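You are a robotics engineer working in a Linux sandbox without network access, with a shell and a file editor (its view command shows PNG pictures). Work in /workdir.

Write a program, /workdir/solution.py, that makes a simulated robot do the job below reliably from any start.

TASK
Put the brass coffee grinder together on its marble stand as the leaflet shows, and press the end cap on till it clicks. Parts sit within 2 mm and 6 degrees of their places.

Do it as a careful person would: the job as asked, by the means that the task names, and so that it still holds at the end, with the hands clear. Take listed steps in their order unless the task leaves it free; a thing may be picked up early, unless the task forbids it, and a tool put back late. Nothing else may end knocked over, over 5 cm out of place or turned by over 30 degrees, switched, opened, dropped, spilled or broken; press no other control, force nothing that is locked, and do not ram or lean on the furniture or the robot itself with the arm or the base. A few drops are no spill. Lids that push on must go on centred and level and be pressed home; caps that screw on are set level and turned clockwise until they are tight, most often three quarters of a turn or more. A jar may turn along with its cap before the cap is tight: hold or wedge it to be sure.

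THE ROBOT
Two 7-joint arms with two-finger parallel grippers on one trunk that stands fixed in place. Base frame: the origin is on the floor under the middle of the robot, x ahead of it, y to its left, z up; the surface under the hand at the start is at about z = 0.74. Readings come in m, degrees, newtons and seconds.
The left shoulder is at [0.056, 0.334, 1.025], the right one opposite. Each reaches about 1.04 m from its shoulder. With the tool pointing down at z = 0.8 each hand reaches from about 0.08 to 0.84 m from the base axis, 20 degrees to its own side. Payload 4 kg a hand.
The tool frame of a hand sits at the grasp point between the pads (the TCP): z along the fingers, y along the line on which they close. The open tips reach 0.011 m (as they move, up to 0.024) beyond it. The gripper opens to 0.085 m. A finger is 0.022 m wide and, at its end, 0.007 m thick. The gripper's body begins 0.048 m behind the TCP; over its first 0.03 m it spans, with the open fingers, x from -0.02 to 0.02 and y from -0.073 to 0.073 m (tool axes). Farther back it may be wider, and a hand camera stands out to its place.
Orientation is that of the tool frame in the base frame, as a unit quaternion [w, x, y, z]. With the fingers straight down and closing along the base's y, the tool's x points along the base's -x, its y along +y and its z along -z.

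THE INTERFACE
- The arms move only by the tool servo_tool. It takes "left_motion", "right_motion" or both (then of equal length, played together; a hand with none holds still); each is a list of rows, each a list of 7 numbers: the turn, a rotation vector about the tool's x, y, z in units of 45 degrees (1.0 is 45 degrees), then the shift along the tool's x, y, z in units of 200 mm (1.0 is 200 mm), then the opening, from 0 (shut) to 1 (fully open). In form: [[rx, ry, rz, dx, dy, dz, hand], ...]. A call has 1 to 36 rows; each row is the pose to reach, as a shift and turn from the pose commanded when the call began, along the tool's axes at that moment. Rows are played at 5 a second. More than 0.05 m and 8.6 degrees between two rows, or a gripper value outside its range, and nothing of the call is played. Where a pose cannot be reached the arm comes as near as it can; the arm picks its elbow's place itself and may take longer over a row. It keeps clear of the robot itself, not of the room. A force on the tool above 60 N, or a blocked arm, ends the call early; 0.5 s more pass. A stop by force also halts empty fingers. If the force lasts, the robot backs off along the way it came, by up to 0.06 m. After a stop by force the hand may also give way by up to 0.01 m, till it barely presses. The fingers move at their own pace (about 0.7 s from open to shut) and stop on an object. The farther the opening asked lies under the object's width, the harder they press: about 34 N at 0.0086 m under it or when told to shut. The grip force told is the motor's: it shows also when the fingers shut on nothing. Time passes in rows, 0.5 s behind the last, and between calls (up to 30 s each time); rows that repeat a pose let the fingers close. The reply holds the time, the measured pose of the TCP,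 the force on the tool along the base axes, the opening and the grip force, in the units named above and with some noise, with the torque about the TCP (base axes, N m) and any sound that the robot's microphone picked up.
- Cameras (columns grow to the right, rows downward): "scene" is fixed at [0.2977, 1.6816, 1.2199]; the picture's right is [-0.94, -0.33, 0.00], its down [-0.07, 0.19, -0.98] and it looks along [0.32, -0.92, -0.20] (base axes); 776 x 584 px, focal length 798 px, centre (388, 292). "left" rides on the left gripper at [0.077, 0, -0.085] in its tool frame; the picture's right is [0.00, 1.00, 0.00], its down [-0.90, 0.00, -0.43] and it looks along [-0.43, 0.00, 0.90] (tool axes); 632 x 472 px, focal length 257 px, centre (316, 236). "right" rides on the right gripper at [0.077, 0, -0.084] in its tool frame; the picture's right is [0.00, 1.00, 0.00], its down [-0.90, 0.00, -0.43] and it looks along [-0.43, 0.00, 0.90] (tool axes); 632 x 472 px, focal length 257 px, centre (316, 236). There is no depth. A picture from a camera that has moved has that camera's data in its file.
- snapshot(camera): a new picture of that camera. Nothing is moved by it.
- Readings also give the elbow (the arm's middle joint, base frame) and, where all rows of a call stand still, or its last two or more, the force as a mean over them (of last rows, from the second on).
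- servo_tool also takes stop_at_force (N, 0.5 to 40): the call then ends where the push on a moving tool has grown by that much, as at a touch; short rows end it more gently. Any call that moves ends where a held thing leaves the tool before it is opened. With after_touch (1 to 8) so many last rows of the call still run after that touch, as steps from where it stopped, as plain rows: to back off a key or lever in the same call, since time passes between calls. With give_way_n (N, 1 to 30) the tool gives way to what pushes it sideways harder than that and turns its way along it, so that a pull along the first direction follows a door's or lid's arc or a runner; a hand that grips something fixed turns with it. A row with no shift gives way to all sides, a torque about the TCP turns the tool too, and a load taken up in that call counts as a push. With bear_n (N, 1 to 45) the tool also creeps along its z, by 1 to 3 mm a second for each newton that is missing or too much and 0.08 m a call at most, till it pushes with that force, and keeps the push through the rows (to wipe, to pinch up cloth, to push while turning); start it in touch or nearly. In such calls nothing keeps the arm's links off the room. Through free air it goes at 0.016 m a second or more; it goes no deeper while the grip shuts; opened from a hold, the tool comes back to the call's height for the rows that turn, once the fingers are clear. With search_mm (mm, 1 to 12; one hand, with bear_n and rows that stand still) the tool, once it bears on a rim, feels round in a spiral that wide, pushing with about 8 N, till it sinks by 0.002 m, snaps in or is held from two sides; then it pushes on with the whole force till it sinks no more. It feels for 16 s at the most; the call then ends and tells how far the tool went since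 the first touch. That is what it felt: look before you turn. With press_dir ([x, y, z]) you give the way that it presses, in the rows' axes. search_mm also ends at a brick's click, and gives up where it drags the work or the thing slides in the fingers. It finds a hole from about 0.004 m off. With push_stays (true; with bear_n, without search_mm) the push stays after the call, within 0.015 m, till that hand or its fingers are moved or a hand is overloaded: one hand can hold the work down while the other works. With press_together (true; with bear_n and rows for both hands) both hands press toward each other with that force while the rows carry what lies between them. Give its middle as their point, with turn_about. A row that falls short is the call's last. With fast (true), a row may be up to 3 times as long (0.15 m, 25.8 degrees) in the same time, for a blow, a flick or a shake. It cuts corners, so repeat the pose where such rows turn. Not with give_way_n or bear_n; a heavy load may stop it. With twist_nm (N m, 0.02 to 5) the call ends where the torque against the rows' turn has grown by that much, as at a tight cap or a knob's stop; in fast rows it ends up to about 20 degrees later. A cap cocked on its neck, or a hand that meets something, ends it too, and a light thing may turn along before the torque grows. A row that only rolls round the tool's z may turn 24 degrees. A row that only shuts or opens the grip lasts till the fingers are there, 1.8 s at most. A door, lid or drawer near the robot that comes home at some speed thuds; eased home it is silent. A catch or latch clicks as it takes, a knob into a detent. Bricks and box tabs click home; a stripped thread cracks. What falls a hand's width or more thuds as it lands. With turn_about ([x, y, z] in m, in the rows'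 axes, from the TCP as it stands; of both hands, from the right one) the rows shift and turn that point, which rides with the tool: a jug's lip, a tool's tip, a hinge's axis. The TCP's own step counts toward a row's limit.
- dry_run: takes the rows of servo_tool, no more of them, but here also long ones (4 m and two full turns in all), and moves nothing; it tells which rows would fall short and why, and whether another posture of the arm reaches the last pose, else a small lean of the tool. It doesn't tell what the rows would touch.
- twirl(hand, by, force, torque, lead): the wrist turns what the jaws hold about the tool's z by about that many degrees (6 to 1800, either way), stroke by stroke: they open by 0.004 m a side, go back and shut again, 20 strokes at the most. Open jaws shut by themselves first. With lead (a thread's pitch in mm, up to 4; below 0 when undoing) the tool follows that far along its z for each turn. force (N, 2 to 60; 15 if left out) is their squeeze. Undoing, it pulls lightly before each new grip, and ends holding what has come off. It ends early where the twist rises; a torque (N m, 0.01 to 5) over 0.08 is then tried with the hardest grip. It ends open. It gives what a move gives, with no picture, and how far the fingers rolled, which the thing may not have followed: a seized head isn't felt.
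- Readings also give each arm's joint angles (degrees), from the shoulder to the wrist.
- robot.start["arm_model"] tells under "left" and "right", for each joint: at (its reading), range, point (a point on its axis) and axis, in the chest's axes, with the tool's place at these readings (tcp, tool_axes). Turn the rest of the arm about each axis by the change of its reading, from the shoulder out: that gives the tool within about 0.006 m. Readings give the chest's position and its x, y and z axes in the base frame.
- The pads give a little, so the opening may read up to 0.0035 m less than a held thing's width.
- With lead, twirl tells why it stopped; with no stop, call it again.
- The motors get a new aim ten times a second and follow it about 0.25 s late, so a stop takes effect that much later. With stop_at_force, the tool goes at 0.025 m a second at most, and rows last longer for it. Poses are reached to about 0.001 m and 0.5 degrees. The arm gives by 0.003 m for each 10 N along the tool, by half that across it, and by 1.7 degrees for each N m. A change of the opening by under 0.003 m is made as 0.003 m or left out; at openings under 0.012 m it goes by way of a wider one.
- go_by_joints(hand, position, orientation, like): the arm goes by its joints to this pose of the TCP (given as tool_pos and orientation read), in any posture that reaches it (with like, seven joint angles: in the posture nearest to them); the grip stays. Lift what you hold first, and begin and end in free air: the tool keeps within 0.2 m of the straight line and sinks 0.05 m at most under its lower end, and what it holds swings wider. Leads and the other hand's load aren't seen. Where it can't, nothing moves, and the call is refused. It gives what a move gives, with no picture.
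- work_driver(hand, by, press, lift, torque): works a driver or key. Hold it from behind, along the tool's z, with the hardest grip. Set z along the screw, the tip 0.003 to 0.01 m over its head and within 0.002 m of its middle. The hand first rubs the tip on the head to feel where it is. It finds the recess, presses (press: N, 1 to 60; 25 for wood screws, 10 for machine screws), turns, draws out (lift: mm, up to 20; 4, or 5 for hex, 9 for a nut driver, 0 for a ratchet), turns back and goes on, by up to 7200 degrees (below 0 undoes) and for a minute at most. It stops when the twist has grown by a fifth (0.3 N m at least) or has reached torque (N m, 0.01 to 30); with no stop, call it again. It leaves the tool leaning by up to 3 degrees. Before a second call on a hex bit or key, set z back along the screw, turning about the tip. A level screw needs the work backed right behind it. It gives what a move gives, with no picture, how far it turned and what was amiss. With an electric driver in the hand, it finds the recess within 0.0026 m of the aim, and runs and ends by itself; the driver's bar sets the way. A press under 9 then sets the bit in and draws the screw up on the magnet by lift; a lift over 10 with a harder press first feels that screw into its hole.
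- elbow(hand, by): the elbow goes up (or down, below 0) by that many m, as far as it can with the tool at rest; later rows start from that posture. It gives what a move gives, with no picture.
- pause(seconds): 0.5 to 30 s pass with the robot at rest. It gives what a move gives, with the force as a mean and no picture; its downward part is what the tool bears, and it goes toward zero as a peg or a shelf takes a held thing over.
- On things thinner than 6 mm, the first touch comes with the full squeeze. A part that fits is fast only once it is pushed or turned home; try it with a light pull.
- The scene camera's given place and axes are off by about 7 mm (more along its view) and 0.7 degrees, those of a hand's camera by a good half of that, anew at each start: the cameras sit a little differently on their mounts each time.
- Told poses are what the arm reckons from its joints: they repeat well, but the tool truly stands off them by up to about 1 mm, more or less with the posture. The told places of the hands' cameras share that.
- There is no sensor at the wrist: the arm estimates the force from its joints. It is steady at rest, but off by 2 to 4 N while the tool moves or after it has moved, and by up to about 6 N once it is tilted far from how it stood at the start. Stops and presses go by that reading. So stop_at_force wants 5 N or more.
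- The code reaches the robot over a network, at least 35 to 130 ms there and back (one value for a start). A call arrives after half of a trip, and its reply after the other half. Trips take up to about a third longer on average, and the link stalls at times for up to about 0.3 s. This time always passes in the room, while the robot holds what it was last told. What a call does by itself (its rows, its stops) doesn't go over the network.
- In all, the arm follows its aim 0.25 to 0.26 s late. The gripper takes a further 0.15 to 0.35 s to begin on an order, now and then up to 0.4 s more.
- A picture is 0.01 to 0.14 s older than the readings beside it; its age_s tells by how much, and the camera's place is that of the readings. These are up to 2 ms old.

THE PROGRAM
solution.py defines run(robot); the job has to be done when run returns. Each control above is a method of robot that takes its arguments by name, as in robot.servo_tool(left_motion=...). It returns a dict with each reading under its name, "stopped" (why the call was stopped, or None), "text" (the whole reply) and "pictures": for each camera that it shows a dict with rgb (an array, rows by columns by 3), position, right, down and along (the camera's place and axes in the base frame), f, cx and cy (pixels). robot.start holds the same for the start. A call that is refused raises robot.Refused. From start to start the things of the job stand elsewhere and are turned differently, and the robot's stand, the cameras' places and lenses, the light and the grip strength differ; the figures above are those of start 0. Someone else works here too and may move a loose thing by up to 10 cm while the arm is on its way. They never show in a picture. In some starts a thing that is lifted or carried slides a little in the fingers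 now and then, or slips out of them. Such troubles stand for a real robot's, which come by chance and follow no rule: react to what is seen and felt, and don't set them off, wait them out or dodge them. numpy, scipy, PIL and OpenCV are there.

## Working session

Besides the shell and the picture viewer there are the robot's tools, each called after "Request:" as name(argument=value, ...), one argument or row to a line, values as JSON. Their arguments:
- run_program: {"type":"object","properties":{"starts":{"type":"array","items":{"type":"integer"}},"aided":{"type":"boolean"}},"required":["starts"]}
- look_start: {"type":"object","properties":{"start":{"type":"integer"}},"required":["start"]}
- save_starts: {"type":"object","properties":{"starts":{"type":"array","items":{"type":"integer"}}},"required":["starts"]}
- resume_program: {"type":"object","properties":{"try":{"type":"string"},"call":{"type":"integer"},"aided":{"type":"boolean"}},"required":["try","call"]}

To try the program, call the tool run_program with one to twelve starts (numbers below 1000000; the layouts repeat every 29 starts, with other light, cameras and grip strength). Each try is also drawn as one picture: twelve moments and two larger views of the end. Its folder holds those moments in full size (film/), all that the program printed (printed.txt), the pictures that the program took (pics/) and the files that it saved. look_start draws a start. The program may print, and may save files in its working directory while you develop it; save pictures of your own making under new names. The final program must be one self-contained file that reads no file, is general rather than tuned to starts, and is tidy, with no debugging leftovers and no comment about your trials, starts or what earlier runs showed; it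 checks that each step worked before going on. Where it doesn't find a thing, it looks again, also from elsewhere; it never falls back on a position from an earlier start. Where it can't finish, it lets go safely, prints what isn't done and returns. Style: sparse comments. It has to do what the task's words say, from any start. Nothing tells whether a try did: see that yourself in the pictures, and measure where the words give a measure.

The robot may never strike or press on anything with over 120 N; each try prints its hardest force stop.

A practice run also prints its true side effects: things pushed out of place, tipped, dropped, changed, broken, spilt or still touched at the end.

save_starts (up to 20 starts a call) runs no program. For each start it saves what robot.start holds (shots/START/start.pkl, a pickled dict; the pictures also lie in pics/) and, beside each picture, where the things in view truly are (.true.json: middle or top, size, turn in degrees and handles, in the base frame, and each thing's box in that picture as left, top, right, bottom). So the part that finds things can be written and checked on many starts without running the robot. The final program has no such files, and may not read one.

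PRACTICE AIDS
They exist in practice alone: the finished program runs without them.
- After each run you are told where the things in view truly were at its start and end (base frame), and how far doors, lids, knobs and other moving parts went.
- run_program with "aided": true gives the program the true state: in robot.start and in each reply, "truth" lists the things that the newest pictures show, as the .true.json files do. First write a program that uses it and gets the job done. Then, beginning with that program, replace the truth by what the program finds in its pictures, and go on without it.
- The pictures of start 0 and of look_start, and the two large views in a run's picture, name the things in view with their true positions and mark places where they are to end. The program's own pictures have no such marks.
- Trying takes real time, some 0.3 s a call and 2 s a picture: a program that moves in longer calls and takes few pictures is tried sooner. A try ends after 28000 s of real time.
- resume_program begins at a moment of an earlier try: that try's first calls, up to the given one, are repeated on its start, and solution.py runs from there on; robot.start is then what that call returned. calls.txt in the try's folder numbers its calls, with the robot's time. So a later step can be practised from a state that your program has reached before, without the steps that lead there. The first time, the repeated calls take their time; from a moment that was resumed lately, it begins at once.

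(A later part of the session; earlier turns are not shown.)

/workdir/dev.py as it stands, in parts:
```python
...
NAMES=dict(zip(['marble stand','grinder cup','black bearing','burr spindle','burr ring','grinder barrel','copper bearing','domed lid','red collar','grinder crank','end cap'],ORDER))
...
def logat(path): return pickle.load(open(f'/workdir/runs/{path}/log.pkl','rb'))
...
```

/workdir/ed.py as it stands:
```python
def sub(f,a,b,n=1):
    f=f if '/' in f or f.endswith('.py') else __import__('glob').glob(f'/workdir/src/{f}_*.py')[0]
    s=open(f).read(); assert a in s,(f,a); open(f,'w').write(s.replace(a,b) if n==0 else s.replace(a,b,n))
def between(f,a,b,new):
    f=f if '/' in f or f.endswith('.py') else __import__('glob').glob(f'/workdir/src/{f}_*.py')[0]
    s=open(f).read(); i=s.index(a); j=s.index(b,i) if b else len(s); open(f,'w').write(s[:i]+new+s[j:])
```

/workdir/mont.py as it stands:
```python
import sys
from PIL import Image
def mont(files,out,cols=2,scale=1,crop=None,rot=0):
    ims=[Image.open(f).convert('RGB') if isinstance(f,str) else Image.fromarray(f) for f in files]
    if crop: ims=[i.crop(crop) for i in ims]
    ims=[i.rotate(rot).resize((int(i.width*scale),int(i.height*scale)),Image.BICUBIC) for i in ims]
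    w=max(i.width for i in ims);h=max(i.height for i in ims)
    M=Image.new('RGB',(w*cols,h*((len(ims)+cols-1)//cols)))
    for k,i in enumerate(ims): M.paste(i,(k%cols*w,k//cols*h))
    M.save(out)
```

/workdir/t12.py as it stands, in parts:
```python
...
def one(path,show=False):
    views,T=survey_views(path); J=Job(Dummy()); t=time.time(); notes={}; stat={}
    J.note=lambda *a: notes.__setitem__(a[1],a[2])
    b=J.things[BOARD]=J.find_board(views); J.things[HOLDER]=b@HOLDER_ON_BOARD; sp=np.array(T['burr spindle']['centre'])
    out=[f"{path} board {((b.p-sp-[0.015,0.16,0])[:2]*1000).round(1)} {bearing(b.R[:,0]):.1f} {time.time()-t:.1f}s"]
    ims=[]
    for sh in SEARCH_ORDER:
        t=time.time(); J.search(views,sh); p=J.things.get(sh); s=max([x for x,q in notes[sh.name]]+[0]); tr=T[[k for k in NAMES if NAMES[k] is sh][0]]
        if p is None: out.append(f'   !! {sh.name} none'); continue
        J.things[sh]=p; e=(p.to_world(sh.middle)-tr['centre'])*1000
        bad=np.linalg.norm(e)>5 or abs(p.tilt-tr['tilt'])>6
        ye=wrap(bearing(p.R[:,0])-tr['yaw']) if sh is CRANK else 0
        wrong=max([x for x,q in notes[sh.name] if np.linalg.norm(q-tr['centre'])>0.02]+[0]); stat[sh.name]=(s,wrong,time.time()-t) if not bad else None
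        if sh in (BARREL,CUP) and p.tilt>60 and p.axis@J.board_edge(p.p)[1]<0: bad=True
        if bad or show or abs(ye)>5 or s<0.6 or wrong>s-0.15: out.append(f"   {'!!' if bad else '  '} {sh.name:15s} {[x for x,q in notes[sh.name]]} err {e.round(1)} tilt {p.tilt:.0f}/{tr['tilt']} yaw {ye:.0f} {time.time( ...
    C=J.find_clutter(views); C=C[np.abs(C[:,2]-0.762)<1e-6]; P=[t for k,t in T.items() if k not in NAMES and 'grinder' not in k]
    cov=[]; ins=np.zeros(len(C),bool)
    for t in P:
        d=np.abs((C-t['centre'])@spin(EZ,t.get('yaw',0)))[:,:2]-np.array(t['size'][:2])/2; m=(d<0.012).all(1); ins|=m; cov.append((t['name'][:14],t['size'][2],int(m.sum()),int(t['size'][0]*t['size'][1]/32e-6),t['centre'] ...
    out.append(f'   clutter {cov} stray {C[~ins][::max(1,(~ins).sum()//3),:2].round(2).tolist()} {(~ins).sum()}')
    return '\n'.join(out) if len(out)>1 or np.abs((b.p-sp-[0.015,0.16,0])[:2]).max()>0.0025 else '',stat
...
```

```bash
cd /workdir && export OMP_NUM_THREADS=1 && cat > t17.py <<'E'
from dev import *
seen={}
for p in sorted(glob.glob('runs/01[34]_*')):
    T={}
    for l in logat(p.split('/')[1]): T.update(l['truth'])
    for k,t in T.items():
        if k not in NAMES and k not in seen: seen[k]=1; print(p[-8:],str(t)[:200])
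E
python t17.py; python - <<'E'
from ed import *
sub('t12.py',"'grinder' not in k]","'grinder' not in k and 'size' in t]")
E
time python t12.py '01[34]_*' 2>&1 | cut -c1-260
```

```text
_start58 {'name': 'grinder board', 'centre': [0.685, 0.075, 0.753], 'size': [0.83, 0.33, 0.027], 'yaw': -90.0, 'tilt': 0, 'foot_top_z': [0.74, 0.767]}
_start58 {'name': 'turkish delight box', 'centre': [0.764, -0.41, 0.751], 'size': [0.1, 0.052, 0.022], 'yaw': 6.0, 'tilt': 0, 'foot_top_z': [0.74, 0.762]}
_start58 {'name': 'grinder leaflet', 'centre': [0.984, 0.08, 0.873], 'size': [0.42, 0.193, 0.265], 'yaw': -97.0, 'tilt': 0, 'foot_top_z': [0.74, 1.005]}
_start58 {'name': 'dried mint box', 'centre': [0.77, -0.51, 0.749], 'size': [0.07, 0.045, 0.018], 'yaw': -5.0, 'tilt': 0, 'foot_top_z': [0.74, 0.758]}
_start58 {'name': 'fruit leather pack', 'centre': [0.895, -0.43, 0.749], 'size': [0.085, 0.048, 0.018], 'yaw': -8.0, 'tilt': 0, 'foot_top_z': [0.74, 0.758]}
_start58 {'name': 'brown mailer left inner wall', 'centre': [0.923, -0.556, 0.741], 'handles': [[0.899, -0.556, 0.741]], 'moves': 'turns', 'axis': [0.0, 1.0, 0.0], 'pivot': [0.955, -0.556, 0.741], 'now': 0.0, 
_start58 {'name': 'brown mailer left wall top', 'centre': [0.958, -0.556, 0.741], 'moves': 'turns', 'axis': [0.0, 1.0, 0.0], 'pivot': [0.962, -0.556, 0.741], 'now': 0.0, 'shut_open': [90.0, 0.0]}
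013_start58 board [-1.1 -3.4] -0.2 1.3s
   clutter [('turkish deligh', 0.022, 104, 162, [0.764, -0.41]), ('dried mint box', 0.018, 76, 98, [0.77, -0.51]), ('fruit leather ', 0.018, 74, 127, [0.895, -0.43])] stray [[0.84, -0.44], [0.84, -0.44], [0.84, -0.42], [0.84, -0.41], [0.84, -0.4]] 5
013_start60 board [-0.1 -2.9] -0.1 1.3s
   clutter [('dried mint box', 0.018, 61, 98, [0.77, -0.51]), ('turkish deligh', 0.022, 162, 162, [0.764, -0.41]), ('fruit leather ', 0.018, 76, 127, [0.895, -0.43])] stray [[0.84, -0.44], [0.84, -0.43], [0.84, -0.42], [0.84, -0.41]] 4
013_start61 board [-0.4  0.4] -0.3 1.2s
   clutter [('dried mint box', 0.018, 49, 98, [0.77, -0.56]), ('turkish deligh', 0.022, 163, 162, [0.764, -0.46]), ('fruit leather ', 0.018, 70, 127, [0.895, -0.48])] stray [[0.84, -0.5], [0.84, -0.48], [0.84, -0.48]] 6
013_start62 board [0.5 0.5] 0.0 1.3s
   clutter [('turkish deligh', 0.022, 54, 162, [0.764, -0.51]), ('dried mint box', 0.018, 64, 98, [0.77, -0.61]), ('fruit leather ', 0.018, 75, 127, [0.895, -0.53])] stray [[0.84, -0.53], [0.84, -0.52], [0.84, -0.51]] 3
013_start64 board [-0.5  0.6] 0.0 1.3s
   clutter [('turkish deligh', 0.022, 4, 162, [0.764, -0.46]), ('dried mint box', 0.018, 46, 98, [0.77, -0.56]), ('fruit leather ', 0.018, 76, 127, [0.895, -0.48])] stray [[0.83, -0.49], [0.83, -0.48], [0.84, -0.48], [0.84, -0.47], [0.84, -0.47]] 5
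013_start65 board [-0.1  1. ] -0.1 1.3s
   clutter [('dried mint box', 0.018, 44, 98, [0.77, -0.51]), ('turkish deligh', 0.022, 167, 162, [0.764, -0.41]), ('fruit leather ', 0.018, 78, 127, [0.895, -0.43])] stray [[0.84, -0.44], [0.84, -0.43], [0.84, -0.41]] 3
013_start66 board [-0.3  0.2] -0.1 1.2s
   clutter [('turkish deligh', 0.022, 158, 162, [0.764, -0.56]), ('dried mint box', 0.018, 62, 98, [0.77, -0.66]), ('fruit leather ', 0.018, 45, 127, [0.895, -0.58])] stray [[0.84, -0.6], [0.84, -0.59], [0.84, -0.58], [0.84, -0.57], [0.84, -0.57]] 5
013_start70 board [-0.4  0.6] 0.1 1.3s
   clutter [('dried mint box', 0.018, 57, 98, [0.77, -0.56]), ('turkish deligh', 0.022, 165, 162, [0.764, -0.46]), ('fruit leather ', 0.018, 75, 127, [0.895, -0.48])] stray [[0.84, -0.48], [0.84, -0.47], [0.84, -0.47]] 3
013_start74 board [1.1 0.5] 0.0 1.2s
   clutter [('turkish deligh', 0.022, 166, 162, [0.764, -0.41]), ('dried mint box', 0.018, 60, 98, [0.77, -0.51]), ('fruit leather ', 0.018, 80, 127, [0.895, -0.43])] stray [[0.84, -0.42], [0.84, -0.42]] 2
013_start75 board [-1.1  0.2] -0.0 1.5s
   clutter [('dried mint box', 0.018, 63, 98, [0.82, -0.56]), ('turkish deligh', 0.022, 169, 162, [0.814, -0.46]), ('fruit leather ', 0.018, 75, 127, [0.945, -0.48])] stray [[0.88, -0.49], [0.89, -0.49], [0.89, -0.47], [0.89, -0.46]] 7
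013_start79 board [0.3 0.7] 0.1 1.2s
   clutter [('turkish deligh', 0.022, 168, 162, [0.764, -0.41]), ('dried mint box', 0.018, 51, 98, [0.77, -0.51]), ('fruit leather ', 0.018, 80, 127, [0.895, -0.43])] stray [[0.84, -0.45], [0.84, -0.43], [0.84, -0.42]] 6
013_start84 board [0.  1.4] -0.0 1.2s
   clutter [('dried mint box', 0.018, 58, 98, [0.77, -0.56]), ('turkish deligh', 0.022, 159, 162, [0.764, -0.46]), ('fruit leather ', 0.018, 75, 127, [0.895, -0.48])] stray [[0.84, -0.48], [0.84, -0.47]] 2
014_start59 board [-0.3  0.6] -0.3 1.2s
   clutter [('turkish deligh', 0.022, 168, 162, [0.764, -0.51]), ('dried mint box', 0.018, 54, 98, [0.77, -0.61]), ('fruit leather ', 0.018, 71, 127, [0.895, -0.53])] stray [[0.84, -0.54], [0.84, -0.53], [0.84, -0.52], [0.84, -0.51]] 4
014_start63 board [-0.6  0.8] -0.0 1.2s
   clutter [('dried mint box', 0.018, 71, 98, [0.82, -0.56]), ('turkish deligh', 0.022, 11, 162, [0.814, -0.46]), ('fruit leather ', 0.018, 79, 127, [0.945, -0.48])] stray [[0.77, -0.57], [0.88, -0.48], [0.89, -0.49], [0.89, -0.47]] 11
014_start67 board [-1.4  0.4] 0.2 1.2s
   clutter [('turkish deligh', 0.022, 169, 162, [0.764, -0.56]), ('dried mint box', 0.018, 53, 98, [0.77, -0.66]), ('fruit leather ', 0.018, 62, 127, [0.895, -0.58])] stray [[0.84, -0.6], [0.84, -0.58], [0.84, -0.57], [0.84, -0.56]] 7
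014_start68 board [ 0.8 -0.1] -0.0 1.2s
   clutter [('dried mint box', 0.018, 74, 98, [0.77, -0.51]), ('turkish deligh', 0.022, 162, 162, [0.764, -0.41]), ('fruit leather ', 0.018, 79, 127, [0.895, -0.43])] stray [[0.84, -0.43], [0.84, -0.43], [0.84, -0.42], [0.84, -0.41]] 4
014_start69 board [-0.6  0.2] -0.1 1.2s
   clutter [('dried mint box', 0.018, 63, 98, [0.77, -0.51]), ('turkish deligh', 0.022, 167, 162, [0.764, -0.41]), ('fruit leather ', 0.018, 75, 127, [0.895, -0.43])] stray [[0.84, -0.44], [0.84, -0.43], [0.84, -0.43], [0.84, -0.42], [0.84, -0.41]] 5
014_start71 board [0.  0.5] 0.0 1.2s
   clutter [('turkish deligh', 0.022, 163, 162, [0.814, -0.56]), ('dried mint box', 0.018, 66, 98, [0.82, -0.66]), ('fruit leather ', 0.018, 79, 127, [0.945, -0.58])] stray [[0.89, -0.59], [0.89, -0.57], [0.89, -0.57], [0.89, -0.56]] 8
014_start72 board [ 0.2 -0.4] -0.1 1.3s
   clutter [('turkish deligh', 0.022, 169, 162, [0.764, -0.51]), ('dried mint box', 0.018, 52, 98, [0.77, -0.61]), ('fruit leather ', 0.018, 75, 127, [0.895, -0.53])] stray [[0.84, -0.54], [0.84, -0.53], [0.84, -0.52]] 3
014_start73 board [-0.4  0.4] -0.1 1.2s
   clutter [('dried mint box', 0.018, 61, 98, [0.77, -0.56]), ('turkish deligh', 0.022, 160, 162, [0.764, -0.46]), ('fruit leather ', 0.018, 71, 127, [0.895, -0.48])] stray [[0.84, -0.49], [0.84, -0.49], [0.84, -0.48], [0.84, -0.46]] 4
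014_start76 board [-0.7 -3.1] -0.2 1.2s
   clutter [('turkish deligh', 0.022, 167, 162, [0.764, -0.56]), ('dried mint box', 0.018, 78, 98, [0.77, -0.66]), ('fruit leather ', 0.018, 77, 127, [0.895, -0.58])] stray [[0.84, -0.59], [0.84, -0.57], [0.84, -0.57]] 6
014_start77 board [-0.1  1.5] 0.0 1.3s
   clutter [('turkish deligh', 0.022, 162, 162, [0.764, -0.61]), ('dried mint box', 0.018, 72, 98, [0.77, -0.71]), ('fruit leather ', 0.018, 78, 127, [0.895, -0.63])] stray [[0.84, -0.63], [0.84, -0.62], [0.84, -0.62], [0.84, -0.6]] 4
014_start78 board [-1.6 -0.6] -0.1 1.2s
   clutter [('turkish deligh', 0.022, 156, 162, [0.764, -0.56]), ('dried mint box', 0.018, 63, 98, [0.77, -0.66]), ('fruit leather ', 0.018, 76, 127, [0.895, -0.58])] stray [[0.84, -0.6], [0.84, -0.58], [0.84, -0.57]] 9
marble stand    n 23 true min 0.83 med 0.97 wrong max 0.18 t 2.2
cup             n 23 true min 1.10 med 1.19 wrong max 0.71 t 0.6
barrel          n 23 true min 0.88 med 0.99 wrong max 0.68 t 0.5
black bearing   n 23 true min 0.67 med 0.85 wrong max 0.50 t 1.7
copper bearing  n 23 true min 0.76 med 0.94 wrong max 0.35 t 1.0
burr ring       n 23 true min 0.70 med 0.78 wrong max 0.52 t 2.1
lid             n 23 true min 0.83 med 0.95 wrong max 0.59 t 0.8
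crank           n 23 true min 0.73 med 0.90 wrong max 0.65 t 5.2
spindle         n 23 true min 0.92 med 1.07 wrong max 0.00 t 0.2
red collar      n 23 true min 0.93 med 1.08 wrong max 0.34 t 0.2
end cap         n 23 true min 0.72 med 0.93 wrong max 0.51 t 0.5
real	3m17.918s
user	6m11.833s
sys	0m6.489s
```

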